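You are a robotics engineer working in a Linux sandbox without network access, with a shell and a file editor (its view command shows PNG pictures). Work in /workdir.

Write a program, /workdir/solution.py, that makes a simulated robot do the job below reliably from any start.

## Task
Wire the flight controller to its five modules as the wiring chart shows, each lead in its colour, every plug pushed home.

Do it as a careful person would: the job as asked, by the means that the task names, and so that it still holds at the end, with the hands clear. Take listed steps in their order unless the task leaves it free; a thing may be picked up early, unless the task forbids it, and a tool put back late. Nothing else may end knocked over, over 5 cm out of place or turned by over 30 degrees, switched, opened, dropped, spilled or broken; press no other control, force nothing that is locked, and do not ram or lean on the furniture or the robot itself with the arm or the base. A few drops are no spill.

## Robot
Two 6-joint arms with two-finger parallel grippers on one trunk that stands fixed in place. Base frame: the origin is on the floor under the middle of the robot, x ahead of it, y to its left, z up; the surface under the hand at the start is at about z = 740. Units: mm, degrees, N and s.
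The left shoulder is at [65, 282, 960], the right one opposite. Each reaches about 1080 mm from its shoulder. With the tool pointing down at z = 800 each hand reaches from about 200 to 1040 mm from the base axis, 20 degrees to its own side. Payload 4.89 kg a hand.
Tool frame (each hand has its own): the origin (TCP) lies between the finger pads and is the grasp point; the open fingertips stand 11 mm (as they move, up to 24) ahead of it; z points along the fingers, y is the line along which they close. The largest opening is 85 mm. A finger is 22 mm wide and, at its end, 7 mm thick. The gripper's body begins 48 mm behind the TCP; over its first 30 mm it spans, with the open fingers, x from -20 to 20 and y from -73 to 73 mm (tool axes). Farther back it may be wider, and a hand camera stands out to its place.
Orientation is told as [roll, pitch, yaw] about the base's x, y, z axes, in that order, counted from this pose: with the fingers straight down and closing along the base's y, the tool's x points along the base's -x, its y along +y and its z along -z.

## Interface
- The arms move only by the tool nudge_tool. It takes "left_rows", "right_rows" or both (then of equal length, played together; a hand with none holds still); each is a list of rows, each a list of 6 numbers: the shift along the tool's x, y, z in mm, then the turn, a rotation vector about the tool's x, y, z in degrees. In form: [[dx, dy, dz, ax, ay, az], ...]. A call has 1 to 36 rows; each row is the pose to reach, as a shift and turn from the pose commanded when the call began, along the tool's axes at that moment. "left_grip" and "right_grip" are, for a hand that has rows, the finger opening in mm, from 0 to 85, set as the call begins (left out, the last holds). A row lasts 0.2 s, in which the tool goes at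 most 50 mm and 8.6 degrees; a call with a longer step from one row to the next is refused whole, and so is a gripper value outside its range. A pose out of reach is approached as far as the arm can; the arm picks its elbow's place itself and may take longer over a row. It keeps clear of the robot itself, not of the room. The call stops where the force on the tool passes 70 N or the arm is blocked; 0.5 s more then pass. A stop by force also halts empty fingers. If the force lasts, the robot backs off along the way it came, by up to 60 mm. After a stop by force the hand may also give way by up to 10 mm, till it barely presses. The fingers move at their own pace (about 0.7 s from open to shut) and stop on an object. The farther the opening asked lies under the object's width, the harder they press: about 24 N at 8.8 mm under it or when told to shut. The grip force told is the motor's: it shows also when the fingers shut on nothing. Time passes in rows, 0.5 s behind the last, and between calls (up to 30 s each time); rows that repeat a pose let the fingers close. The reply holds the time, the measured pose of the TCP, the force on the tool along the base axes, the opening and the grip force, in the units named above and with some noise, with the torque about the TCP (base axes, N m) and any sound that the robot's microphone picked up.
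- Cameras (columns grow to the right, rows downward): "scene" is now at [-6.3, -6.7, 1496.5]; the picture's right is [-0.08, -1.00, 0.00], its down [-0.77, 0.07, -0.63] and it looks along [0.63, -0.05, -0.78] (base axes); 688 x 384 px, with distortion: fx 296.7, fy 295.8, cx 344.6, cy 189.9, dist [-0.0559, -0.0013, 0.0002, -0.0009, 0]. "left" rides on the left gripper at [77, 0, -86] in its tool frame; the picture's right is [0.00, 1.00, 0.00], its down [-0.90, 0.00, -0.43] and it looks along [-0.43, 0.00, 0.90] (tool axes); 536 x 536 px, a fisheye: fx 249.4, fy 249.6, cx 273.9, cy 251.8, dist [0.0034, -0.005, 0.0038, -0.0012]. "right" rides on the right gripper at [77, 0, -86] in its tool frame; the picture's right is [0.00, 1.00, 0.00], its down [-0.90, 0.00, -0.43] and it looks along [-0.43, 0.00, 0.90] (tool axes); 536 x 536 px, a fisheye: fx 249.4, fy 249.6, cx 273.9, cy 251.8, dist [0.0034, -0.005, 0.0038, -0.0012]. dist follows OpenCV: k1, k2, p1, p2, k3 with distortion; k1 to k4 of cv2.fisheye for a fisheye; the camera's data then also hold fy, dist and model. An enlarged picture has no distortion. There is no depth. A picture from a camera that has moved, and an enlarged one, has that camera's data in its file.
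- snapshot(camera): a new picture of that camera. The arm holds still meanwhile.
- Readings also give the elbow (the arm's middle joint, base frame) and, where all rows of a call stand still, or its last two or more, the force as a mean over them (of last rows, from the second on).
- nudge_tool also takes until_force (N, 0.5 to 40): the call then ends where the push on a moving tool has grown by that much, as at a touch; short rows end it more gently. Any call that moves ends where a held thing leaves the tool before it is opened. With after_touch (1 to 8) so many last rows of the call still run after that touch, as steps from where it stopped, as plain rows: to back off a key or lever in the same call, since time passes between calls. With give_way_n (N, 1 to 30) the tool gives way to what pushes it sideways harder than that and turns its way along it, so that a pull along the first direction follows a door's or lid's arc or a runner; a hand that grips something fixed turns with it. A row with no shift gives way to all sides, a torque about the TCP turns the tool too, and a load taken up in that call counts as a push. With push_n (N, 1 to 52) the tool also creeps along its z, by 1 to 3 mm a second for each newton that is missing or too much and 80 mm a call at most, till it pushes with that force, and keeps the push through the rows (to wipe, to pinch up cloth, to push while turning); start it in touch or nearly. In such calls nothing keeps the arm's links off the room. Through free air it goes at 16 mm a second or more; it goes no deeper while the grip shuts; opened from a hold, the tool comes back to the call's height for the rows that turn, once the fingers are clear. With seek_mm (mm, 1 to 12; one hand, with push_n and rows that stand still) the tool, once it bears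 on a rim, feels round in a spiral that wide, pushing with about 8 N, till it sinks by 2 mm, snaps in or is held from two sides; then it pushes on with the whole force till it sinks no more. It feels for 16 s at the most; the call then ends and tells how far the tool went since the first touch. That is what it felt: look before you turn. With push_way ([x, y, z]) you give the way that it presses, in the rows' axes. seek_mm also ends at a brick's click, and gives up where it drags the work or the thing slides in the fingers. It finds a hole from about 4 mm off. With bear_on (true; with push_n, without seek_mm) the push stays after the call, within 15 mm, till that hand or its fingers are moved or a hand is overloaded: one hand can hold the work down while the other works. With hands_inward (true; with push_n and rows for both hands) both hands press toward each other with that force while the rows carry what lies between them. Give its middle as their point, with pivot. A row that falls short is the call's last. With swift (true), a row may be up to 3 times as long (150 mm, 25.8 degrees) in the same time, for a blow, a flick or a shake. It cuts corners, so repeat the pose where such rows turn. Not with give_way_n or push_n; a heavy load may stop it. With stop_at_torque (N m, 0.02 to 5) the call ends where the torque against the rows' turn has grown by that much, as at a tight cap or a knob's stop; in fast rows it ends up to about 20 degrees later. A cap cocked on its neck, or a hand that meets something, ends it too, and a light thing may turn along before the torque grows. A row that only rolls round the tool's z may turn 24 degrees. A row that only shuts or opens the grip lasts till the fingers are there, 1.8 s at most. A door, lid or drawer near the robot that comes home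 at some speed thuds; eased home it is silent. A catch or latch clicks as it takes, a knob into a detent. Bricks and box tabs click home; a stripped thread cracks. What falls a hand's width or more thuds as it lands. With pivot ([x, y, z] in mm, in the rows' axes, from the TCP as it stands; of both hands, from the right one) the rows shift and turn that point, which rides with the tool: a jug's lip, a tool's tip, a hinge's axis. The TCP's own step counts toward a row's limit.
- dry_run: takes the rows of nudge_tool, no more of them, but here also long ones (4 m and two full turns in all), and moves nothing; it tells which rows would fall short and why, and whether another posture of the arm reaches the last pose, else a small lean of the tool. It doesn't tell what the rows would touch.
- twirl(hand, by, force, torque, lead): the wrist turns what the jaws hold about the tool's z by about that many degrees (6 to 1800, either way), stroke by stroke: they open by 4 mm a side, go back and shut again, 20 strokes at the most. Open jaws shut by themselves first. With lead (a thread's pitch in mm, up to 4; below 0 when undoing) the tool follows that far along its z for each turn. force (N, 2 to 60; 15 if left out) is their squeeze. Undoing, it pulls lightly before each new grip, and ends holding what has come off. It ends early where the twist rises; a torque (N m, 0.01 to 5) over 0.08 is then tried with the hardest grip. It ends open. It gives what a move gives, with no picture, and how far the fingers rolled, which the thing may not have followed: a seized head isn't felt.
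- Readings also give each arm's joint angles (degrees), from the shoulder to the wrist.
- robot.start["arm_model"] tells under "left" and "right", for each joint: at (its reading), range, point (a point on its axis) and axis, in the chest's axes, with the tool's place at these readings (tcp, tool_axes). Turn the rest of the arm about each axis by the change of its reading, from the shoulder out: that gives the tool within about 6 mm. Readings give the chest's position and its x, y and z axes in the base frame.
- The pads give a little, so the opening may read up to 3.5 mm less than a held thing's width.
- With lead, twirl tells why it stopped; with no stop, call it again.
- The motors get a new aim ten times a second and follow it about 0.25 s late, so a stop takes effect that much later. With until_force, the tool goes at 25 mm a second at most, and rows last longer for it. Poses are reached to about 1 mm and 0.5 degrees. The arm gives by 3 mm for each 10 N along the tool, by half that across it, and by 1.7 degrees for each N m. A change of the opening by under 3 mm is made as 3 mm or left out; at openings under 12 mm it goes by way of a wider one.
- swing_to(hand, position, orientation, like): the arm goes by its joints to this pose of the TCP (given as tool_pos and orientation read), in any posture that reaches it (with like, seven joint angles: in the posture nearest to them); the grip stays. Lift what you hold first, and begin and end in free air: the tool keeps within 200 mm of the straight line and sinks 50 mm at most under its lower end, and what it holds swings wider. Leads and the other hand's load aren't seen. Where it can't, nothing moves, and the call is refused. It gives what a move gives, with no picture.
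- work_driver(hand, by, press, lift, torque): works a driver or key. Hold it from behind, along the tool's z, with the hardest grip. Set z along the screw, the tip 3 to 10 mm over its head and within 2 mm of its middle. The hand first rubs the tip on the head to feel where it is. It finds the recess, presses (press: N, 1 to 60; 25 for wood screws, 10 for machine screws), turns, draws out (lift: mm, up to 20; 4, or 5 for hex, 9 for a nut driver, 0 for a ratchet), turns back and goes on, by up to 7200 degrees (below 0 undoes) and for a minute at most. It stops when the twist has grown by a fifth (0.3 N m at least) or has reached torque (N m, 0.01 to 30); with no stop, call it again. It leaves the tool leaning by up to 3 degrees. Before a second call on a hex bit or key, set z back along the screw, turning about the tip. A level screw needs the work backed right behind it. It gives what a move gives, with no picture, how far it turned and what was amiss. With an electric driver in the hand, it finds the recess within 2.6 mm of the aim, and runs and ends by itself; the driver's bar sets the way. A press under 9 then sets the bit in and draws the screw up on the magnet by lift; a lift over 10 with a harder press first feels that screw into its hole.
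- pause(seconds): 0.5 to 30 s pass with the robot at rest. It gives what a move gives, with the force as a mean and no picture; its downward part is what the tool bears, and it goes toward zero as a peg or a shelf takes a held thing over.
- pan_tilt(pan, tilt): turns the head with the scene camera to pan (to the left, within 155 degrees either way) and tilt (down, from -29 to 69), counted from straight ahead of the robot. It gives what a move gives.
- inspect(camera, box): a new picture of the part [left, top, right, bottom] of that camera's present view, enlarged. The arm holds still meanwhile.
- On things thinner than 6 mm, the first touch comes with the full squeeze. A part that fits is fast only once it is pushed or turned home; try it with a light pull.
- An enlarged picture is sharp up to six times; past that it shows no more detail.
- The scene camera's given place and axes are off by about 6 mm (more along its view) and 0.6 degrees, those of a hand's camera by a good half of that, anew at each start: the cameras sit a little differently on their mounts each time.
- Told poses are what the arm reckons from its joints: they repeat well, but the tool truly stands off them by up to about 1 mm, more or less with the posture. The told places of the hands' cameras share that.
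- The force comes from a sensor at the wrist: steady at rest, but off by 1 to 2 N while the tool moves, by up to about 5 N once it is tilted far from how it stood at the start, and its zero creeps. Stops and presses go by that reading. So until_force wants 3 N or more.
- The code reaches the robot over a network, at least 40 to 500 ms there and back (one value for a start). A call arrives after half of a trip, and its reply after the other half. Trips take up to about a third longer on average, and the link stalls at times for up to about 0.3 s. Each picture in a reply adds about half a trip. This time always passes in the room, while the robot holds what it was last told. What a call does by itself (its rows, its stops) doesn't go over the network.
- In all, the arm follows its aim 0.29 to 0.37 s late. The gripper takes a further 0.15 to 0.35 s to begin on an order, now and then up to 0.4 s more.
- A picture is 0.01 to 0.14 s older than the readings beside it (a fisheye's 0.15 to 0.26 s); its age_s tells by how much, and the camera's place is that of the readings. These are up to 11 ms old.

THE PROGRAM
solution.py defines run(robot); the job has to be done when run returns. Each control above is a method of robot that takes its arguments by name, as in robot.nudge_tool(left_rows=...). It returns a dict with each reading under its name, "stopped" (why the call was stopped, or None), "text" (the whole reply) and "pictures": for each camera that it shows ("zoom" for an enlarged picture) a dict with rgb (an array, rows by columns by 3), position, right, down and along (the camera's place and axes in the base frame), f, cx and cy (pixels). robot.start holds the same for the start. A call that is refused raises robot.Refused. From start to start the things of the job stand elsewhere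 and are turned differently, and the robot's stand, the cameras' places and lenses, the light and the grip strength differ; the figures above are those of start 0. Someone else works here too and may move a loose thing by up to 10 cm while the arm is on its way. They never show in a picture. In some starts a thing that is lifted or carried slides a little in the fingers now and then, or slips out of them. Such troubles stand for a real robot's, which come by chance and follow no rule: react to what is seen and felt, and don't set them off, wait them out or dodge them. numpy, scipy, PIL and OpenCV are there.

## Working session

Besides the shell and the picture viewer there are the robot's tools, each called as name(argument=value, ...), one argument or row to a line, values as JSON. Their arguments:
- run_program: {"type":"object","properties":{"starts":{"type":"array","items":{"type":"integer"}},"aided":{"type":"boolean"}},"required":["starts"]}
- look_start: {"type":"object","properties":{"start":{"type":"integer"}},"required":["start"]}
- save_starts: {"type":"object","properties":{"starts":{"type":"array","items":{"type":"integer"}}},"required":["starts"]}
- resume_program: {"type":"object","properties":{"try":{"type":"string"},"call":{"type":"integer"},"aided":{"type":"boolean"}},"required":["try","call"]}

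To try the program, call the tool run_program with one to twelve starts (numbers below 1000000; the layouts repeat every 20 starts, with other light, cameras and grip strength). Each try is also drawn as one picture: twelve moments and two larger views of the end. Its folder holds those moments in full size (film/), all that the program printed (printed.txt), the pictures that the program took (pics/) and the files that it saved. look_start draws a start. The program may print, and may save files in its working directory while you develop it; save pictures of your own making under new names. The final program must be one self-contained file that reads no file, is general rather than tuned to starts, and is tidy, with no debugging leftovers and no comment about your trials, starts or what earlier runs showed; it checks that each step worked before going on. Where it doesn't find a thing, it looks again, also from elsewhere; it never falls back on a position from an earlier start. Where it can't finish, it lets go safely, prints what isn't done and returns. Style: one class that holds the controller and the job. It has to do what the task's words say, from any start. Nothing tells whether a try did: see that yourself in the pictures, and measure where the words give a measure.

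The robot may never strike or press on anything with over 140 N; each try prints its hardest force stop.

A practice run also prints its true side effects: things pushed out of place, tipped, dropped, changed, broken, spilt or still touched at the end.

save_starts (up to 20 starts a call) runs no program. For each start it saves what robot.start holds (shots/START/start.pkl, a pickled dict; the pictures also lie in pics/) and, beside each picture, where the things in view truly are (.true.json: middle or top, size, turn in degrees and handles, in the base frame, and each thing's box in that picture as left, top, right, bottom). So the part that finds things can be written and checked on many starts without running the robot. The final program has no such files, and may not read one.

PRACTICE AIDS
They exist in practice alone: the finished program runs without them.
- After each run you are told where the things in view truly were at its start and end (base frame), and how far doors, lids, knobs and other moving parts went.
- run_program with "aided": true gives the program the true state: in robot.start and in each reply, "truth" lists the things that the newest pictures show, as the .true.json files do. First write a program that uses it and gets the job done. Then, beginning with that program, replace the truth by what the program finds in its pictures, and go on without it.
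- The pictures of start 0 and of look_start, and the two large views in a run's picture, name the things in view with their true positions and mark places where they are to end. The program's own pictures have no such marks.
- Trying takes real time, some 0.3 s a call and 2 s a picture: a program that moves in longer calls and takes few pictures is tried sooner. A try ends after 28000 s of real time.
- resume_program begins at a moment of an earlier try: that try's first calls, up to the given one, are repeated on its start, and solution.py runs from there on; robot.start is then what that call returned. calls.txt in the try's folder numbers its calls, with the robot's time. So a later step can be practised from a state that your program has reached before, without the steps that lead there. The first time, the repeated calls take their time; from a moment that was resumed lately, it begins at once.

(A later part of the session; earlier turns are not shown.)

```bash
cd /workdir && cat src/p_job.py
```

```text
    # ------------------------------------------------------------ taking a lead

    def descend(self, hand, pose, run_up=0.0):
        """Lowers the open fingers to a pose on the table, or short of it to slide in, feeling for any obstacle."""
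        landing = shifted(pose, -run_up * heading(pose[5]))
        self.glide({hand: raised(landing, 18)}, speed=120, grip=20)
        for goal in [raised(landing, 2), raised(pose, 2), pose] if run_up else [pose]:
            free = self.creep(hand, (goal - self.pose(hand))[:3], 20, guard=8)
            if not free and np.linalg.norm((goal - self.pose(hand))[:3]) > 3:
                raise RuntimeError("something is in the way of the fingers")

    def pick_up(self, grasp):
        """Takes a plug off the table."""
        hand, self.lead = grasp.hand, grasp.colour
        self.tried += 2 * [grasp.plug.tip]
        pose = self.table_grasp(hand, grasp.plug, grasp.style)
        self.glide({hand: [raised(pose, 220), raised(pose, 70)]}, grip=34)
        plug = self.locate(hand, grasp.plug, "lying")
        if plug is None:
            raise RuntimeError("the plug no longer lies where it was seen")
        pose = self.table_grasp(hand, plug, grasp.style)
        if not self.can_grasp(hand, pose, grasp.run_up):
            raise RuntimeError("there is no room for the fingers")
        self.descend(hand, pose, grasp.run_up)
        self.close_on(hand, plug)
        self.tried.pop()
        self.loose_end = grasp.far_end
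        self.glide({hand: raised(pose, 60)}, speed=100)
        self.measure_grip(hand)

    def draw_out(self, grasp):
        """Takes a lead by its cord and lays it out before the board, where its plugs lie free."""
        hand, self.lead = grasp.hand, grasp.colour
        self.tried.append(grasp.cord.middle)
        self.setbacks[self.lead] += 1
        self.glide({hand: [raised(grasp.pose, 220), raised(grasp.pose, 70)]}, grip=28)
        self.descend(hand, grasp.pose)
        self.set_fingers(hand, 0)
        if self.gap(hand) < 1:
            raise RuntimeError("the fingers did not close on the cord")
        self.glide({hand: raised(grasp.pose, 150)}, speed=80)
        angles = [0.0, 0.0, 90.0 * SIDE[hand]]
        self.glide({hand: [np.r_[place + 450 * UP, angles] for place in self.way_round(grasp.cord.middle)]}, speed=150)
        aside = self.front() + 150 * SIDE[hand] * heading(self.yaw + 90)
        self.glide({hand: [np.r_[self.front() + 150 * UP, angles], np.r_[aside + 35 * UP, angles]]}, speed=120)
        self.set_fingers(hand, 30)

    def front(self):
        """Where a lead changes hands: on the table before the board."""
        return self.from_board([-160.0, 0.0, -SOCKET_HEIGHT])

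    def way_round(self, place):
        """Points on the table that lead from a place round the board to the front."""
        x, y, _ = self.on_board(place)
        wide = np.sign(y) * np.clip(abs(y), 270, 380) if x > -90 else np.clip(y, -380, 380)
        return [*self.from_board([[x, y, -SOCKET_HEIGHT], [x, wide, -SOCKET_HEIGHT], [-160, wide, -SOCKET_HEIGHT]]),
                self.front()]

    def holding(self, hand, tip):
        """The pose in which this hand holds its plug aloft, about level and with its tip at a place."""
        return pose_with(self.held[hand].tip, tip, [0.0, HOLDING_PITCH, HOLDING_YAW * SIDE[hand]])

    def hanging(self, hand, foot):
        """The pose in which the lead hangs from this hand with its free tip at foot."""
        pose = self.holding(hand, foot)
        axis = axes_of(pose) @ self.held[hand].axis
        cord = CORD_BEND * unit(axis - UP) - (CORD_LENGTH - CORD_BEND) * UP
        return shifted(pose, PLUG_LENGTH * (UP - axis) - cord)

    def carry_to_front(self, hand):
        """Lifts the lead right above its loose end, so that it hardly swings, and takes it to the front."""
        start, _, bend, front = self.way_round(self.loose_end)
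        self.loose_end = front
        x, y, _ = self.on_board(start)
        on_board = -70 < x < 160 and abs(y) < 180
        height = (200 if on_board else 50) * UP
        for foot in [*np.linspace(start, bend, 11), front]:
            way = [self.way_up(hand), self.hanging(hand, foot - 25 * UP)]
            if self.room(hand, self.hanging(hand, foot + height)) > 0 and self.gets_there(hand, way):
                break
        self.glide({hand: way}, speed=200)
        self.glide({hand: self.hanging(hand, foot + height)}, speed=50)
        places = [front] if on_board else self.way_round(foot)[1:]
        self.glide({hand: [self.hanging(hand, place + height) for place in places]}, speed=150)

    def hanging_grasp(self, hand, plug):
        """The pose in which a hand takes a hanging plug, leaning with it."""
        yaw = TAKING_YAW * SIDE[hand]
        ahead, aside = np.degrees(np.arctan2((plug.axis @ turn_z(yaw))[:2], plug.axis[2]))
        angles = [UPRIGHT_PITCH + np.clip(ahead, -15, 15), -np.clip(aside, -28, 28), yaw]
        turn = Rotation.from_euler("yxz", angles, degrees=True)
        return pose_with(PAD_POINT, plug.tip + 30 * plug.axis, turn.as_euler("xyz", degrees=True))

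    def still_lead(self, holder, plug):
        """Touches the hanging plug on the table till it no longer swings; gives it, or None if it does not show."""
        hand, lifted = OTHER[holder], upright(np.r_[plug.tip[:2], self.table + 32])
        lowest = self.pose(holder)[2] - 120
        height = (self.locate(hand, plug, "swinging") or plug).tip[2]
        for _ in range(6):
            self.glide({holder: raised(self.pose(holder), max(self.table - 7 - height, lowest - self.pose(holder)[2]))},
                       speed=50)
            self.creep(holder, 14 * UP, 4)
            self.glide({holder: raised(self.pose(holder), 25)}, speed=30)
            first = self.locate(hand, lifted, "swinging") or self.locate(hand, lifted, "kinked")
            still = first and self.locate(hand, first, "hanging")
            if still and np.linalg.norm(still.tip - first.tip) < 3:
                break
            height = max((first or lifted).tip[2], lifted.tip[2]) + 1
        return still

    def take_free_end(self, holder):
        """Hangs the lead before the board, where the other hand takes its lower plug."""
        hand, plug = OTHER[holder], upright(self.front() + 40 * UP)
        self.carry_to_front(holder)
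        self.measure_grip(holder)
        self.glide({holder: self.hanging(holder, plug.tip), hand: drawn_back(self.hanging_grasp(hand, plug), 140)})
        self.set_fingers(hand, 70)
        plug = self.still_lead(holder, plug)
        if plug is None:
            self.give_up_grip(holder, "its other plug does not hang free")
        self.glide({hand: drawn_back(self.hanging_grasp(hand, plug), 45)}, speed=150, grip=50)
        plug = self.locate(hand, plug, "hanging")
        if plug is None:
            raise RuntimeError("the hanging plug has moved")
        self.glide({hand: self.hanging_grasp(hand, plug)}, speed=80)
        self.close_on(hand, plug)
        self.measure_grip(hand)

    def lay_down(self, hand):
        """Puts this hand's plug on the table before the board, with its cord drawn out behind it if that is loose."""
        def way_down(holder, x, y, pitch, yaw):
            pose = np.r_[self.from_board([x, y, 52 - SOCKET_HEIGHT]), 0.0, pitch, self.yaw + yaw * SIDE[holder]]
            return [self.way_up(holder), raised(pose, 170), pose]

        side, fixed = SIDE[hand], self.ends_seated(self.lead)
        if len(self.held) == 2:
            goals = {holder: way_down(holder, -160, 100 * SIDE[holder], -20.0, -80) for holder in self.held}
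        elif fixed:
            goals = {hand: way_down(hand, -130, SOCKETS[fixed[0], 1] / 2 - 60 * side, 45.0, 90)}
        else:
            self.carry_to_front(hand)
            self.glide({hand: self.hanging(hand, self.from_board([-160, 220 * side, -SOCKET_HEIGHT]))}, speed=120)
            goals = {hand: way_down(hand, -160, -170 * side, 45.0, 90)[1:]}
        self.glide(goals, speed=160)
        self.set_fingers(hand, 40)

    # ------------------------------------------------------------ plugging in

    def room_at(self, hand, grip, socket, yaw):
        """The room that a hand has as it pushes its plug home; far below 0 if its fingertips would land first."""
        pose = carrying(grip, self.home(socket).tip, yaw)
        if finger_tips(pose)[:, 2].min() < self.origin[2] + 1:
            return -100.0
        return min(self.room(hand, pose, socket), self.room(hand, raised(pose, 190))) + 4

    def way_in(self, hand, grip, socket):
        """The best yaw for a hand at a socket, and its merit: ports from the front, modules from the hand's side."""
        port = socket < len(PORTS)
        ways = []
        for turn in np.arange(-60.0, 61.0, 10.0):
            yaw = self.yaw + turn - (0 if port else 60 * SIDE[hand])
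            room = self.room_at(hand, grip, socket, yaw)
            cords = self.room_from_cords(carrying(grip, self.home(socket).tip, yaw), socket)
            merit = (min(room, 9) + min(cords, 15) / 4 - abs(turn) / 10
                     + (0 if port else 2 * np.sign(SOCKETS[socket, 1] * SIDE[hand]))
                     - sum(6 for other, tried in self.awkward if other == socket and abs(tried - yaw) < 25))
            fits = room > 0 and (len(self.held) < 2 or yaw * SIDE[hand] < 15)  # it must not lean into the other hand
            ways.append(SimpleNamespace(hand=hand, socket=socket, yaw=yaw, fits=fits, merit=merit if fits else -99))
        return max(ways, key=lambda way: way.merit)

    def plug_in_next(self):
        """Shares the lead's open sockets out between the hands and plugs in the lower plug."""
        hands = sorted(self.held, key=lambda hand: self.pose(hand)[2])
        sockets = [socket for socket in self.wanted[self.lead] if socket not in self.seated]
        plans = [[self.way_in(hand, self.held[hand], socket) for hand, socket in zip(hands, order)]
                 for order in itertools.permutations(sockets)]
        plan = max(plans, key=lambda ways: sum(way.merit for way in ways))
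        for way in plan:
            if not way.fits:
                self.give_up_grip(way.hand, "a plug sits too askew in the fingers")
        self.plug_in(plan[0].hand, plan[0].socket, plan[0].yaw)

    def bring(self, hand, tips, yaw, speed):
        """Takes the held plug, upright, along these places; the other hand keeps the cord slack above it."""
        goals = {hand: [carrying(self.held[hand], tip, yaw) for tip in tips]}
        other = OTHER[hand]
        if other in self.held:
            above = [tip + [0, 30 * SIDE[other], np.interp(tip[2] - self.origin[2], [0, 150], [270, 200])]
                     for tip in tips]
            goals[other] = [self.holding(other, tip) for tip in above]
        self.glide(goals, speed=speed)

    def come_to(self, hand, socket, yaw):
        """Brings the held plug over a socket; where it did not go home before, it sweeps in low to shift a cord."""
        hole, tip, ahead = self.from_board(SOCKETS[socket]), self.held_plug(hand).tip, heading(yaw)
        entry, before = hole + 150 * UP - 40 * ahead, hole + 14 * UP - 30 * ahead
        lift = [np.r_[tip[:2], entry[2] + 60]] if tip[2] < entry[2] else []
        self.bring(hand, lift + [entry + 30 * UP, entry], yaw, 220)
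        lowest = carrying(self.held[hand], before - 11 * UP, yaw)
        if socket not in dict(self.awkward) or self.room(hand, lowest, socket) < -2:
            return self.bring(hand, [before, hole + 14 * UP], yaw, 110)
        self.bring(hand, [before], yaw, 110)
        self.measure_grip(hand)
        for tip in (before - 11 * UP, hole + 3 * UP + 7 * ahead):
            if not self.creep(hand, tip - self.held_plug(hand).tip, 20, guard=8):
                raise RuntimeError("something is in the way of the plug")

    def plug_in(self, hand, socket, yaw):
        """Aims the held plug at a socket by the camera, pushes it home and lets go."""
        hole = self.from_board(SOCKETS[socket])
        self.unchecked = {socket, *self.seated}
        self.come_to(hand, socket, yaw)
        for along, across in ((0, 0), (0, 0), (3, 0), (-3, 0), (0, 2.5), (0, -2.5)):
            if not self.measure_grip(hand):
                self.give_up_grip(hand, "the plug does not show in the fingers")
            if self.room_at(hand, self.held[hand], socket, yaw) <= 0:
                raise RuntimeError("the plug has turned in the fingers")
            aim = hole + along * heading(yaw) + across * heading(yaw + 90)
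            self.glide({hand: carrying(self.held[hand], aim + 4 * UP, yaw)}, speed=40)
            if self.push_home(hand):
                return self.let_go(hand, socket)
            self.glide({hand: carrying(self.held[hand], hole + 14 * UP, yaw)}, speed=40)
        self.awkward.append((socket, yaw))
        raise RuntimeError("the plug does not go in")

    def push_home(self, hand):
        """Feels whether the pin enters the hole, and then pushes step by step till the plug snaps in."""
        free = self.force(hand)[2]
        self.creep(hand, -9 * UP, 15)
        snapped = self.heard("snap")
        for _ in range(6):
            height, push = self.pose(hand)[2], self.force(hand)[2] - free
            if snapped or push > 21:
                break
            self.creep(hand, -3 * UP, 15)
            snapped = self.heard("snap")
            if height - self.pose(hand)[2] < 0.5 and push > 8:
                break
        self.creep(hand, max(self.force(hand)[2] - free - 4, 0) / 2.4 * UP, 15)
        return snapped

    def look_at_seated(self, camera, socket):
        """The plug in a socket, with how far it stands proud; None if it does not show.

        Its excess is above 0 where it is not home; three degrees of lean count as a millimetre of height.
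        """
        plug = self.locate(camera, self.home(socket), "seated", self.seated[socket])
        if plug is None:
            return None
        plug.proud = plug.tip[2] - self.home(socket).tip[2]
        plug.excess = plug.proud + np.degrees(np.arccos(plug.axis[2])) / 3 - HOME_TOLERANCE
        return plug if plug.proud > -3.5 else None

    def let_go(self, hand, socket):
        """Opens the fingers a little, draws the hand out the way it came and sees whether the plug is home."""
        pose = self.pose(hand)
        back = -axes_of(pose)[:, 2]
        self.seated[socket] = self.lead
        self.set_fingers(hand, 22)
        self.creep(hand, 50 * back, 25, guard=5)
        plug = self.look_at_seated(hand, socket)
        if plug is None:
            self.doubted = self.doubted | {socket}
        elif plug.excess > 0:
            self.awkward.append((socket, pose[5]))
            self.take_seated(hand, socket, pose)
            self.pull_out(hand)
            raise RuntimeError("the plug did not go right home")
        if not self.creep(hand, 100 * UP - 25 * heading(pose[5]), 25, guard=5):  # a cord has caught on the fingers
            self.doubted = set(self.seated)
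            self.set_fingers(hand, 12)
            self.creep(hand, 60 * back, 15, guard=5)

    def reach_for(self, socket, proud=0.0):
        """Takes hold of the plug in a socket with the hand that gets at it best, and gives that hand."""
        self.lead = self.seated[socket]
        way = max((self.way_in(hand, UPRIGHT_GRIP, socket) for hand in SIDE), key=lambda way: way.merit)
        pose = carrying(UPRIGHT_GRIP, self.home(socket).tip + proud * UP, way.yaw)
        near = drawn_back(pose, 50)
        above = shifted(near, 100 * UP - 25 * heading(way.yaw))
        self.glide({way.hand: [raised(above, 120), above]}, grip=22)
        self.glide({way.hand: near}, speed=80)
        self.awkward.append((socket, way.yaw))
        self.take_seated(way.hand, socket, pose)
        self.awkward.pop()
        return way.hand

    def take_seated(self, hand, socket, pose):
        """Goes straight in to a pose at a seated plug and shuts the fingers on it."""
        if not self.creep(hand, (pose - self.pose(hand))[:3], 25, guard=8):
            raise RuntimeError("something is in the way of the fingers")
        self.set_fingers(hand, 0)
        if self.gap(hand) > PLUG_WIDTH + 2.5:
            raise RuntimeError("the fingers have more than the plug between them")
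        del self.seated[socket]
        if self.gap(hand) < 0.8 * PLUG_WIDTH:
            raise RuntimeError("a plug has left its socket")
        self.hold(hand, self.home(socket))

    def pull_out(self, hand):
        """Draws the held plug out of its socket."""
        doubted = self.doubted
        self.creep(hand, 30 * UP, 15)
        self.doubted = doubted
        self.measure_grip(hand)
```

```bash
cd /workdir && cat src/q_run.py src/w_main.py src/a_head.py src/b_geo.py
```

```text
    # ------------------------------------------------------------ the job

    def ends_seated(self, colour):
        return [socket for socket in self.wanted[colour] if socket in self.seated]

    def seems_gone(self, hand, socket):
        """Whether a plug that cannot be measured has left its socket, rather than being hidden by cords."""
        plug, colour = self.home(socket), self.seated[socket]
        view = self.look(hand, corners(plug.tip + 23 * UP, 28))
        body = sample(view.rgb, plug_pixels(view, plug.tip[None], UP[None], PLUG.body))
        shown = 0.0 if colour == "white" else colour_map(body, colour).mean()  # white is too like the grey around it
        if socket in self.doubted:
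            return shown < 0.42
        return shown < 0.05 and socket_rim(view, self.from_board(SOCKETS[socket]), 1.5) is not None

    def check_plug(self, socket):
        """Sees from up to three sides whether a plug is still home, and presses it in if it is not.

        A hand that reaches in among the cords may pull other plugs out, so it does that only on good evidence.
        """
        hand = "left" if SOCKETS[socket, 1] > 0 else "right"
        seen = [self.look_at_seated("scene", socket)]
        for yaw in (0, -60 * SIDE[hand]):
            settled = seen[-1] and seen[-1].colour > 0.6 and seen[-1].excess < -0.3
            if not settled and self.show(hand, SOCKETS[socket], -20, yaw, 300):
                seen.append(self.look_at_seated(hand, socket))
        seen = [plug for plug in seen if plug]
        evidence = sum(plug.colour * plug.outline * np.clip(plug.excess, -1, 1) for plug in seen)
        if evidence > 0.12 or (not seen and self.seems_gone(hand, socket)):
            self.setbacks[self.seated[socket]] += 2
            self.unchecked = set(self.seated)
            self.park()
            hand = self.reach_for(socket, np.clip(min([plug.proud for plug in seen], default=0), 0, 6))
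            self.push_home(hand)
            self.let_go(hand, socket)
        self.unchecked.discard(socket)
        self.doubted.discard(socket)

    def step(self):
        """Does the next thing that the state of the job calls for; False when there is none."""
        self.park()
        to_do = [colour for colour in self.wanted
                 if len(self.ends_seated(colour)) < 2 and self.setbacks[colour] < PATIENCE]
        begun = [colour for colour in to_do if self.ends_seated(colour)]
        to_check = [socket for socket, colour in self.seated.items() if self.setbacks[colour] < PATIENCE
                    and (socket in self.doubted or (socket in self.unchecked and not to_do))]
        if self.held and (self.spoiled or self.lead not in to_do):
            self.lay_down(next(iter(self.spoiled or self.held)))
        elif len(self.held) == 1 and not self.ends_seated(self.lead):
            self.take_free_end(*self.held)
        elif self.held:
            self.plug_in_next()
        elif begun:
            self.fetch_lead(begun[:1])
        elif to_check:
            self.check_plug(to_check[0])
        elif to_do:
            self.fetch_lead([self.lead] if self.lead in to_do and self.setbacks[self.lead] < 4 else to_do)
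        else:
            return False
        return True

    def run(self):
        busy, in_a_row = True, 0
        while busy and self.setbacks[None] < 3 and max(self.setbacks.values()) < PATIENCE + 6:
            try:
                if not self.wanted:
                    self.set_up()
                busy, in_a_row = self.step(), 0
            except (RuntimeError, self.robot.Refused) as trouble:
                print(f"{self.lead or 'no'} lead in work: {trouble}")
                self.setbacks[self.lead] += 1
                in_a_row += 1
                if in_a_row >= 3:
                    self.spoiled = set(self.held)
        self.finish()

    def finish(self):
        """Leaves the hands empty and clear, and tells what is done."""
        try:
            for hand in list(self.held):
                self.set_fingers(hand, 30)
            self.park()
        except (RuntimeError, self.robot.Refused) as trouble:
            print("The hands are not clear:", trouble)
        undone = [colour for colour in COLOURS if list(self.seated.values()).count(colour) < 2]
        unsure = sorted({self.seated[socket] for socket in self.unchecked & set(self.seated)} - set(undone))
        if undone:
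            print("Not wired:", ", ".join(undone))
        if unsure:
            print("Plugged in, but not found to be home:", ", ".join(unsure))
        if not undone and not unsure:
            print("All five leads are plugged in and checked.")


def run(robot):
    Wiring(robot).run()
"""Wires the flight controller to its five modules as the chart shows.

One hand picks a lead up by a plug and lets it hang, the other hand takes the hanging plug, and each
hand then pushes its plug home, steered by its own camera.  Lengths are in mm, angles in degrees.
A pose is the six numbers x, y, z, roll, pitch, yaw.
"""
import itertools
from types import SimpleNamespace

import cv2
import numpy as np
from scipy.optimize import least_squares, linear_sum_assignment
from scipy.spatial.transform import Rotation

UP = np.array([0.0, 0.0, 1.0])
SIDE = {"left": 1, "right": -1}
OTHER = {"left": "right", "right": "left"}
TABLE_HEIGHT = 740.0

# The board's own frame: origin on the middle port, x to the back, y to the left, z up.
PORTS = np.array([[0.0, 72.0 - 36.0 * i, 0.0] for i in range(5)])
MODULES = np.array([[78.0, 144.0 - 72.0 * i, 0.0] for i in range(5)])
SOCKETS = np.vstack([PORTS, MODULES])
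SOCKET_HEIGHT = 35.0
SOCKET_RADIUS = 7.6
BOARD_GUESS = np.array([700.0, 0.0, TABLE_HEIGHT + SOCKET_HEIGHT])  # the middle of the search for it
BOARD_BOXES = np.array([
    [[-43, -191, -99], [159, 191, -28]],  # plate
    [[-31, -92, -99], [27, 92, 0]],       # controller
    [[50, -169, -99], [93, 169, 0]],      # modules
    [[97, -170, -99], [152, 170, 20]],    # their domes and housings
    [[120, -172, -99], [132, -116, 71]],  # antennas
], float)

# The chart's own plane, x to the right and y down: the middles of its boxes and the ends of its lower edge.
CHART_CELLS = np.array([[x, 46.0 * row] for x in (0.0, 270.0) for row in range(5)])
CHART_EDGE = np.array([[-75.0, 215.0], [345.0, 215.0]])
# The room that the leaning chart takes up, from the middle of its lower edge.
CHART_BOXES = np.array([[[45.0 * step - 8, -212, -99], [185, 212, 67 * (step + 1)]] for step in range(4)])

# A plug is told by its tip and by its axis, which runs from the tip to the cord.
PIN_LENGTH = 9.0
PLUG_WIDTH = 13.0
PLUG_LENGTH = 46.0
CORD_LENGTH = 350.0
CORD_BEND = 66.0     # about the length in which a hanging cord turns from its plug's way to straight down
HOLDING_PITCH = 55.0
HOLDING_YAW = 110.0  # of the left hand when the lead hangs from it
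TAKING_YAW = -58.0   # and when it takes the hanging plug; together they set the twist that the cord gets

# The fingers hold a plug aslant, so that the camera sees it both on the table and over a socket.  On the table,
# each pitch has the fingers' lowest edge so far from the plug's tip; the first is best.
TABLE_GRASPS = [(55.0, 28.0), (35.0, 31.0), (10.0, 37.0)]
SLIDING_GRASP = TABLE_GRASPS[2]  # steep enough to slide in from the pin's end and push a neighbour aside
RUN_UP = 42.0
UPRIGHT_PITCH = -35.0
PAD_POINT = np.array([-1.0, 0.0, 15.0])
UPRIGHT_GRIP = SimpleNamespace(tip=np.array([16.2, 0.0, 39.6]), axis=np.array([-0.574, 0.0, -0.819]))
FINGER_LENGTH = 24.0
LOWEST_EDGE = np.array([-11.0, 0.0, FINGER_LENGTH])
FINGER_TIPS = np.array([[x, y, FINGER_LENGTH] for x in (-11.0, 11.0) for y in (-20.0, 20.0)])
HAND_SPHERES = np.array([  # x, y, z and radius in the tool's frame
    [0, 13, 0, 12], [0, -13, 0, 12], [0, 24, -32, 16], [0, -24, -32, 16], [0, 30, -62, 24], [0, -30, -62, 24],
    [0, 0, -80, 38], [0, 0, -120, 45], [0, 0, -180, 48], [80, 0, -92, 25], [52, 0, -112, 24], [-50, 0, -100, 22],
], float)
ARM_RADIUS = 60.0
# How far the middle of a path may be drawn towards the shoulder and upwards; the first is best.
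BOWS = [(0, 0), (0, 60), (80, 0), (80, 80), (160, 30), (240, 30), (-80, 0), (0, -60), (200, -80)]

# The leads' colours as log(red / green) and log(blue / green), in a picture that shows the sockets' rims grey.
COLOURS = {"red": (0.92, -0.03), "yellow": (0.17, -1.05), "green": (-0.7, -0.46), "blue": (-0.46, 0.5),
           "white": (-0.01, -0.005)}

# Where to look for leads: camera, middle (x, y) and half size (x, y) in the board's frame; nearer looks come second.
SURVEYS = [[("scene", 45, 260, 305, 280), ("scene", 45, -260, 305, 280)],
           [("left", 150, 250, 200, 260), ("left", -120, 230, 180, 260),
            ("right", 150, -250, 200, 260), ("right", -120, -230, 180, 260)]]
HOME_TOLERANCE = 1.35  # how proud a plug may measure and still be home
PATIENCE = 12  # setbacks that one lead may have


# ---------------------------------------------------------------- geometry and cameras

def unit(v):
    v = np.asarray(v, float)
    return v / np.maximum(np.linalg.norm(v, axis=-1, keepdims=True), 1e-9)


def dot(a, b):
    return (a * b).sum(-1)


def heading(yaw):
    return np.array([np.cos(np.radians(yaw)), np.sin(np.radians(yaw)), 0.0])


def azimuth(v):
    return float(np.degrees(np.arctan2(v[1], v[0])))


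def turn_z(yaw):
    return Rotation.from_euler("z", yaw, degrees=True).as_matrix()


def axes_of(pose):
    """The tool's axes (columns) in a pose."""
    return Rotation.from_euler("xyz", np.asarray(pose)[..., -3:], degrees=True).as_matrix() * [-1.0, 1.0, -1.0]


def pose_with(tool_point, place, angles):
    """The pose with these angles in which a point of the tool is at a place."""
    return np.r_[place - axes_of(angles) @ tool_point, angles]


def carrying(grip, tip, yaw):
    """The pose in which a gripped plug stands upright with its tip at a place."""
    return pose_with(grip.tip, tip, [0.0, -np.degrees(np.arctan2(-grip.axis[0], -grip.axis[2])), yaw])


def finger_tips(pose):
    return pose[:3] + FINGER_TIPS @ axes_of(pose).T


def upright(tip):
    return SimpleNamespace(tip=tip, axis=UP)


def shifted(pose, shift):
    return pose + np.r_[shift, 0, 0, 0]


def raised(pose, height):
    return shifted(pose, height * UP)


def drawn_back(pose, length):
    return shifted(pose, -length * axes_of(pose)[:, 2])


def wound(pose, joints, side):
    """The pose with whole turns added to its yaw, so that it agrees with the first and the last joint."""
    turns = np.round((side * (joints[-1] - joints[0]) - pose[5]) / 360)
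    return np.r_[pose[:5], pose[5] + 360 * turns]


def rows_to(start, poses):
    turns = Rotation.from_matrix(axes_of(start).T @ axes_of(poses)).as_rotvec(degrees=True)
    return np.c_[(poses[:, :3] - start[:3]) @ axes_of(start), turns]


def corners(centre, half):
    return centre + np.array(list(itertools.product((-1, 1), repeat=3))) * half


def make_view(picture, error=np.zeros(6)):
    """A picture with its camera; error is the mount's shift and turn in the camera's own axes."""
    told = Rotation.from_matrix(np.c_[picture["right"], picture["down"], picture["along"]]).as_matrix()
    return SimpleNamespace(
        picture=picture, rgb=picture["rgb"], centre=np.array([picture["cx"], picture["cy"]]),
        focal=np.array([picture["f"], picture.get("fy", picture["f"])]),
        model=picture.get("model"), dist=picture.get("dist"),
        position=picture["position"] + told @ error[:3],
        axes=told @ Rotation.from_rotvec(error[3:], degrees=True).as_matrix())


def project(view, points):
    """Pixels of points; those outside the lens's field land far off the picture."""
    q = (np.asarray(points, float) - view.position) @ view.axes
    side = np.maximum(np.hypot(q[..., 0], q[..., 1]), 1e-9)
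    angle = np.arctan2(side, q[..., 2])
    radius = angle if view.model == "fisheye" else np.tan(np.minimum(angle, 1.4))
    if view.model is not None:
        terms = view.dist if view.model == "fisheye" else view.dist[:2]
        radius = radius * (1 + sum(k * radius ** (2 * i + 2) for i, k in enumerate(terms)))
        radius = np.where(angle < 1.06, radius, 9.0)
    return view.centre + view.focal * q[..., :2] * (radius / side)[..., None]


def rays(view, pixels):
    """Directions of pixels in an enlarged picture."""
    flat = (np.asarray(pixels, float) - view.centre) / view.focal
    return unit(np.concatenate([flat, np.ones_like(flat[..., :1])], -1) @ view.axes.T)


def on_level(view, pixels, height):
    way = rays(view, pixels)
    return view.position + way * ((height - view.position[2]) / way[..., 2:])


def in_picture(view, pixels, margin=2):
    size = np.array(view.rgb.shape[1::-1])
    return ((pixels >= margin) & (pixels <= size - 1 - margin)).all(-1)


def sample(image, pixels):
    """The image's values at pixels of any shape."""
    flat = np.asarray(pixels, np.float32).reshape(-1, 2)
    padded = np.resize(flat, (-(-len(flat) // 512), 512, 2))
    values = cv2.remap(image, padded, None, cv2.INTER_LINEAR, borderMode=cv2.BORDER_REPLICATE)
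    return values.reshape(-1, *image.shape[2:])[:len(flat)].reshape(np.shape(pixels)[:-1] + image.shape[2:])


def plan_grid(centre, yaw, half_x, half_y, step):
    """Points of a level patch, laid out as the robot sees it: rows from the back, columns from the left."""
    x, y = np.meshgrid(np.arange(half_x, -half_x - 1e-6, -step), np.arange(half_y, -half_y - 1e-6, -step),
                       indexing="ij")
    return centre + x[..., None] * heading(yaw) + y[..., None] * heading(yaw + 90)


def rectify(view, points):
    """What the picture shows at a grid of points, and where it shows anything."""
    pixels = project(view, points)
    image = view.rgb.astype(np.float32)
    middle = tuple(n // 2 for n in pixels.shape[:2])
    spacing = np.linalg.norm(pixels[middle] - pixels[middle[0] - 1, middle[1] - 1]) / np.sqrt(2)
    if 1.3 < spacing < 30:
        image = cv2.GaussianBlur(image, (0, 0), 0.4 * spacing)
    return sample(image, pixels), in_picture(view, pixels)
```

```bash
cd /workdir && cat src/c_board.py src/c_chart.py src/d_arm.py
```

```text
# ---------------------------------------------------------------- the board

def find_board(view, centre, yaws, half_x, half_y, step):
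    """Looks for the pattern of ten sockets; gives the board's origin, its yaw and the match (0 to 1)."""
    grid = plan_grid(centre, 0, half_x + 150, half_y + 190, step)
    image, seen = rectify(view, grid)
    n = int(11.5 / step)
    r = np.hypot(*np.mgrid[-n:n + 1, -n:n + 1]) * step
    ring = cv2.GaussianBlur(((r > 3.2) & (r < SOCKET_RADIUS)).astype(np.float32), (0, 0), 0.7)
    grey = np.log(image[..., 0] + 20)
    match = cv2.matchTemplate(cv2.copyMakeBorder(grey, n, n, n, n, cv2.BORDER_REPLICATE), ring,
                              cv2.TM_CCOEFF_NORMED)
    match = cv2.dilate(np.maximum(match, 0) * seen, np.ones((3, 3))).astype(np.float32)
    match = cv2.GaussianBlur(match, (0, 0), 0.8)
    best = (None, 0.0, 0.0)
    for yaw in yaws:
        total = np.zeros_like(match)
        for x, y, _ in SOCKETS @ turn_z(yaw).T / step:
            total += cv2.warpAffine(match, np.float32([[1, 0, y], [0, 1, x]]), match.shape[::-1])
        peak = np.unravel_index(total.argmax(), total.shape)
        if total[peak] / len(SOCKETS) > best[2]:
            best = (grid[peak], float(yaw), float(total[peak]) / len(SOCKETS))
    return best


def socket_rim(view, centre, reach=3.0):
    """Fits the bright ring of a socket near centre; gives its middle, or None."""
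    grey = cv2.GaussianBlur(view.rgb[..., 0].astype(np.float32), (0, 0), 0.7)
    angles = np.linspace(0, 2 * np.pi, 48, endpoint=False)
    spokes = np.c_[np.cos(angles), np.sin(angles), 0 * angles]
    steps = np.linspace(-reach, reach, 25)
    shifts = np.array([[x, y, 0.0] for x in steps for y in steps])
    inner, outer = (sample(grey, project(view, centre + shifts[:, None] + (SOCKET_RADIUS + d) * spokes))
                    for d in (-0.7, 0.7))
    centre = centre + shifts[np.clip(np.log((inner + 20) / (outer + 20)), -0.3, 0.6).mean(1).argmax()]
    radius = SOCKET_RADIUS
    for width in (1.2, 0.8):
        radii = radius + np.linspace(-width, width, 33)
        pixels = project(view, centre + radii[:, None, None] * spokes)
        profile = sample(grey, pixels)
        fall = np.maximum(profile[:-1] - profile[1:], 0) ** 2 + 1e-9
        found = (fall * (radii[:-1, None] + radii[1:, None]) / 2).sum(0) / fall.sum(0)
        good = in_picture(view, pixels).all(0) & (profile[0] + 20 > 1.15 * (profile[-1] + 20))
        terms = np.c_[spokes[:, :2], np.ones(len(spokes))]
        for limit in (0.6, 0.35, 0.25):
            if good.sum() < 28:
                return None
            fit = np.linalg.lstsq(terms[good], found[good], rcond=None)[0]
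            good &= np.abs(terms @ fit - found) < limit
        centre, radius = centre + [fit[0], fit[1], 0], fit[2]
    if good.sum() < 28 or abs(radius - SOCKET_RADIUS) > 0.9:
        return None
    return centre


def adjust(sightings, origin, yaw):
    """Fits the board's origin and yaw and each camera's mount error to the sockets seen in several pictures."""
    cameras = ["scene", "left", "right"]
    spread = np.array([[6, 6, 9, 0.6, 0.6, 0.6]] + 2 * [[3.5, 3.5, 5, 0.35, 0.35, 0.35]]
                      + len(sightings) * [[0.4, 0.4, 0.4, 0.05, 0.05, 0.05]])

    def misfit(x):
        errors, sockets, rest = x[4:].reshape(-1, 6), x[:3] + SOCKETS @ turn_z(x[3]).T, []
        for sighting, own in zip(sightings, errors[3:]):
            view = make_view(sighting.view.picture, errors[cameras.index(sighting.camera)] + own)
            points = sockets[sighting.sockets]
            scale = np.linalg.norm(points - view.position, axis=1, keepdims=True) / view.focal
            rest.append(((project(view, points) - sighting.pixels) * scale / 0.08).ravel())
        return np.concatenate(rest + [(errors / spread).ravel()])

    x = least_squares(misfit, np.r_[origin, yaw, np.zeros(spread.size)], max_nfev=12).x
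    return x[:3], x[3], dict(zip(cameras, x[4:].reshape(-1, 6)))


# ---------------------------------------------------------------- the chart

def lettering(image):
    """The light writing in a dark patch, cut out and brought to one size and contrast."""
    grey = image[..., 0]
    x, y, width, height = cv2.boundingRect((grey > (grey.min() + grey.max()) / 2).astype(np.uint8))
    word = cv2.GaussianBlur(cv2.resize(grey[y:y + height + 1, x:x + width + 1], (64, 20)), (0, 0), 1.0)
    return unit((word - word.mean()).ravel())


def board_lettering(view, sockets, yaw):
    """The number or name that stands before each socket."""
    sizes = len(PORTS) * [(11.0, 12.0)] + len(MODULES) * [(8.0, 24.0)]
    return np.array([lettering(rectify(view, plan_grid(socket - 22 * heading(yaw), yaw, *size, 0.4))[0])
                     for socket, size in zip(sockets, sizes)])


def chart_frame(image):
    """The mapping from the chart's own plane into a picture of about 1 mm a pixel, found from its dark boxes."""
    bright = image.max(-1)
    light = (bright > 0.55 * np.percentile(bright, 90)).astype(np.uint8)
    _, labels, stats, _ = cv2.connectedComponentsWithStats(light, connectivity=4)
    solid = ((light == 0) | (stats[labels, cv2.CC_STAT_AREA] < 700)).astype(np.uint8)
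    found = []
    for narrowest, widest in ((21, 75), (61, 170)):
        opened = cv2.morphologyEx(solid, cv2.MORPH_OPEN, np.ones((17, narrowest)))
        count, labels, stats, centres = cv2.connectedComponentsWithStats(opened)
        found += sorted((centres[i] for i in range(1, count) if stats[i, cv2.CC_STAT_WIDTH] < widest
                         and stats[i, cv2.CC_STAT_AREA] > 45 * narrowest and light[labels == i].mean() > 0.12),
                        key=lambda centre: centre[1])[:len(PORTS)]
    if len(found) < len(CHART_CELLS):
        return None
    frame = cv2.findHomography(CHART_CELLS, np.array(found))[0]
    if frame is None or np.abs(cv2.perspectiveTransform(CHART_CELLS[None], frame) - found).max() > 4:
        return None
    return frame


def read_chart(view, plane, names):
    """Each colour's two sockets, and the ends of the chart's lower edge; plane is a grid near the chart's face."""
    frame = chart_frame(rectify(view, plane)[0])
    if frame is None:
        return None

    def places(spots):
        return sample(plane.astype(np.float32), cv2.perspectiveTransform(spots, frame))

    def patch(centre, half_width, half_height):
        spots = np.stack(np.meshgrid(np.arange(-half_width, half_width, 0.5),
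                                     np.arange(-half_height, half_height, 0.5)), -1)
        return rectify(view, places(centre + spots))[0]

    rows = len(PORTS)
    words = np.array([lettering(patch(cell, 17 if i < rows else 50, 15)) for i, cell in enumerate(CHART_CELLS)])
    bands = np.array([chroma(np.median(patch(cell + [115, 8], 60, 3), axis=(0, 1))) for cell in CHART_CELLS[:rows]])
    hues = [unit(np.c_[tints, np.full(rows, 0.3)]) for tints in (bands, list(COLOURS.values()))]
    misfits = [1 - words[:rows] @ names[:rows].T, 1 - words[rows:] @ names[rows:].T, 1 - hues[0] @ hues[1].T]
    ports, modules, colours = picks = [linear_sum_assignment(misfit)[1] for misfit in misfits]
    if max(misfit[range(rows), pick].max() for misfit, pick in zip(misfits, picks)) > 0.3:
        return None
    return SimpleNamespace(
        wanted={list(COLOURS)[c]: (int(p), rows + int(m)) for p, m, c in zip(ports, modules, colours)},
        edge=on_level(view, project(view, places(CHART_EDGE[None])[0]), TABLE_HEIGHT))


# ---------------------------------------------------------------- the arms

def arm_geometry(model, chest, side):
    """The lengths of a six-joint arm whose second to fourth axes are parallel."""
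    point, axis = np.array(model["point"]), unit(model["axis"])

    def across(v, *normals):
        return float(np.linalg.norm(v - sum(n * (v @ n) for n in normals)))

    return SimpleNamespace(
        side=side, base=point[0] + chest, limits=np.array(model["range"])[[0, 1, 3, 4, 5, 6]],
        upper=across(point[3] - point[1], axis[1]), fore=across(point[4] - point[3], axis[1]),
        wrist=across(point[6] - point[4], axis[1], axis[6]), offset=(point[5] - point[0]) @ axis[1],
        hand=abs((np.array(model["tcp"]) - point[5]) @ axis[6]))


def posture(arm, position, axes):
    """Elbow-up joints for tool poses, how many degrees they keep off their limits, and points along the arm."""
    z = axes[..., 2]
    wrist = position - arm.hand * z
    w = wrist - arm.base
    swing = np.arctan2(w[..., 1], w[..., 0]) - np.arcsin(np.clip(arm.offset / np.hypot(w[..., 0], w[..., 1]), -1, 1))
    out = np.stack([np.cos(swing), np.sin(swing), 0 * swing], -1)
    normal = np.cross(UP, out)
    link = unit(np.cross(z, normal))
    ahead, high = dot(w - arm.wrist * link, out), (w - arm.wrist * link)[..., 2]
    elbow = np.arccos(np.clip((ahead ** 2 + high ** 2 - arm.upper ** 2 - arm.fore ** 2)
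                              / (2 * arm.upper * arm.fore), -1, 1))
    shoulder = np.arctan2(ahead, high) - np.arctan2(arm.fore * np.sin(elbow), arm.upper + arm.fore * np.cos(elbow))
    joints = np.degrees(np.stack([
        -arm.side * swing, shoulder, elbow, shoulder + elbow - np.arctan2(-link[..., 2], dot(link, out)),
        np.arccos(-arm.side * dot(z, normal)),
        arm.side * np.arctan2(dot(np.cross(link, axes[..., 0]), z), -dot(link, axes[..., 0]))], -1))
    spare = np.minimum(joints - arm.limits[:, 0], arm.limits[:, 1] - joints).min(-1)
    spare = np.minimum(spare, np.minimum(joints[..., 2] - 12, 75 - np.abs(joints[..., 4] - 90)))
    bend = arm.base + arm.upper * (np.sin(shoulder)[..., None] * out + np.cos(shoulder)[..., None] * UP)
    end = arm.base + ahead[..., None] * out + high[..., None] * UP
    points = [bend + (end - bend) * share for share in np.linspace(0, 1, 6)] + [wrist - arm.wrist * link, wrist]
    return SimpleNamespace(joints=joints, spare=spare, points=np.stack(points, -2))


def eased(shares):
    return shares * shares * (3 - 2 * shares)


def bezier(points, shares):
    points = np.array(points, float)[:, None]
    while len(points) > 1:
        points = points[:-1] + (points[1:] - points[:-1]) * shares[:, None]
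    return points[0]


def box_clearance(points, boxes):
    """Distances of points from the nearest of some boxes, each given by its lowest and highest corner."""
    outside = np.maximum(boxes[:, 0] - points[..., None, :], points[..., None, :] - boxes[:, 1])
    return np.linalg.norm(np.maximum(outside, 0), axis=-1).min(-1, initial=999.0)
```

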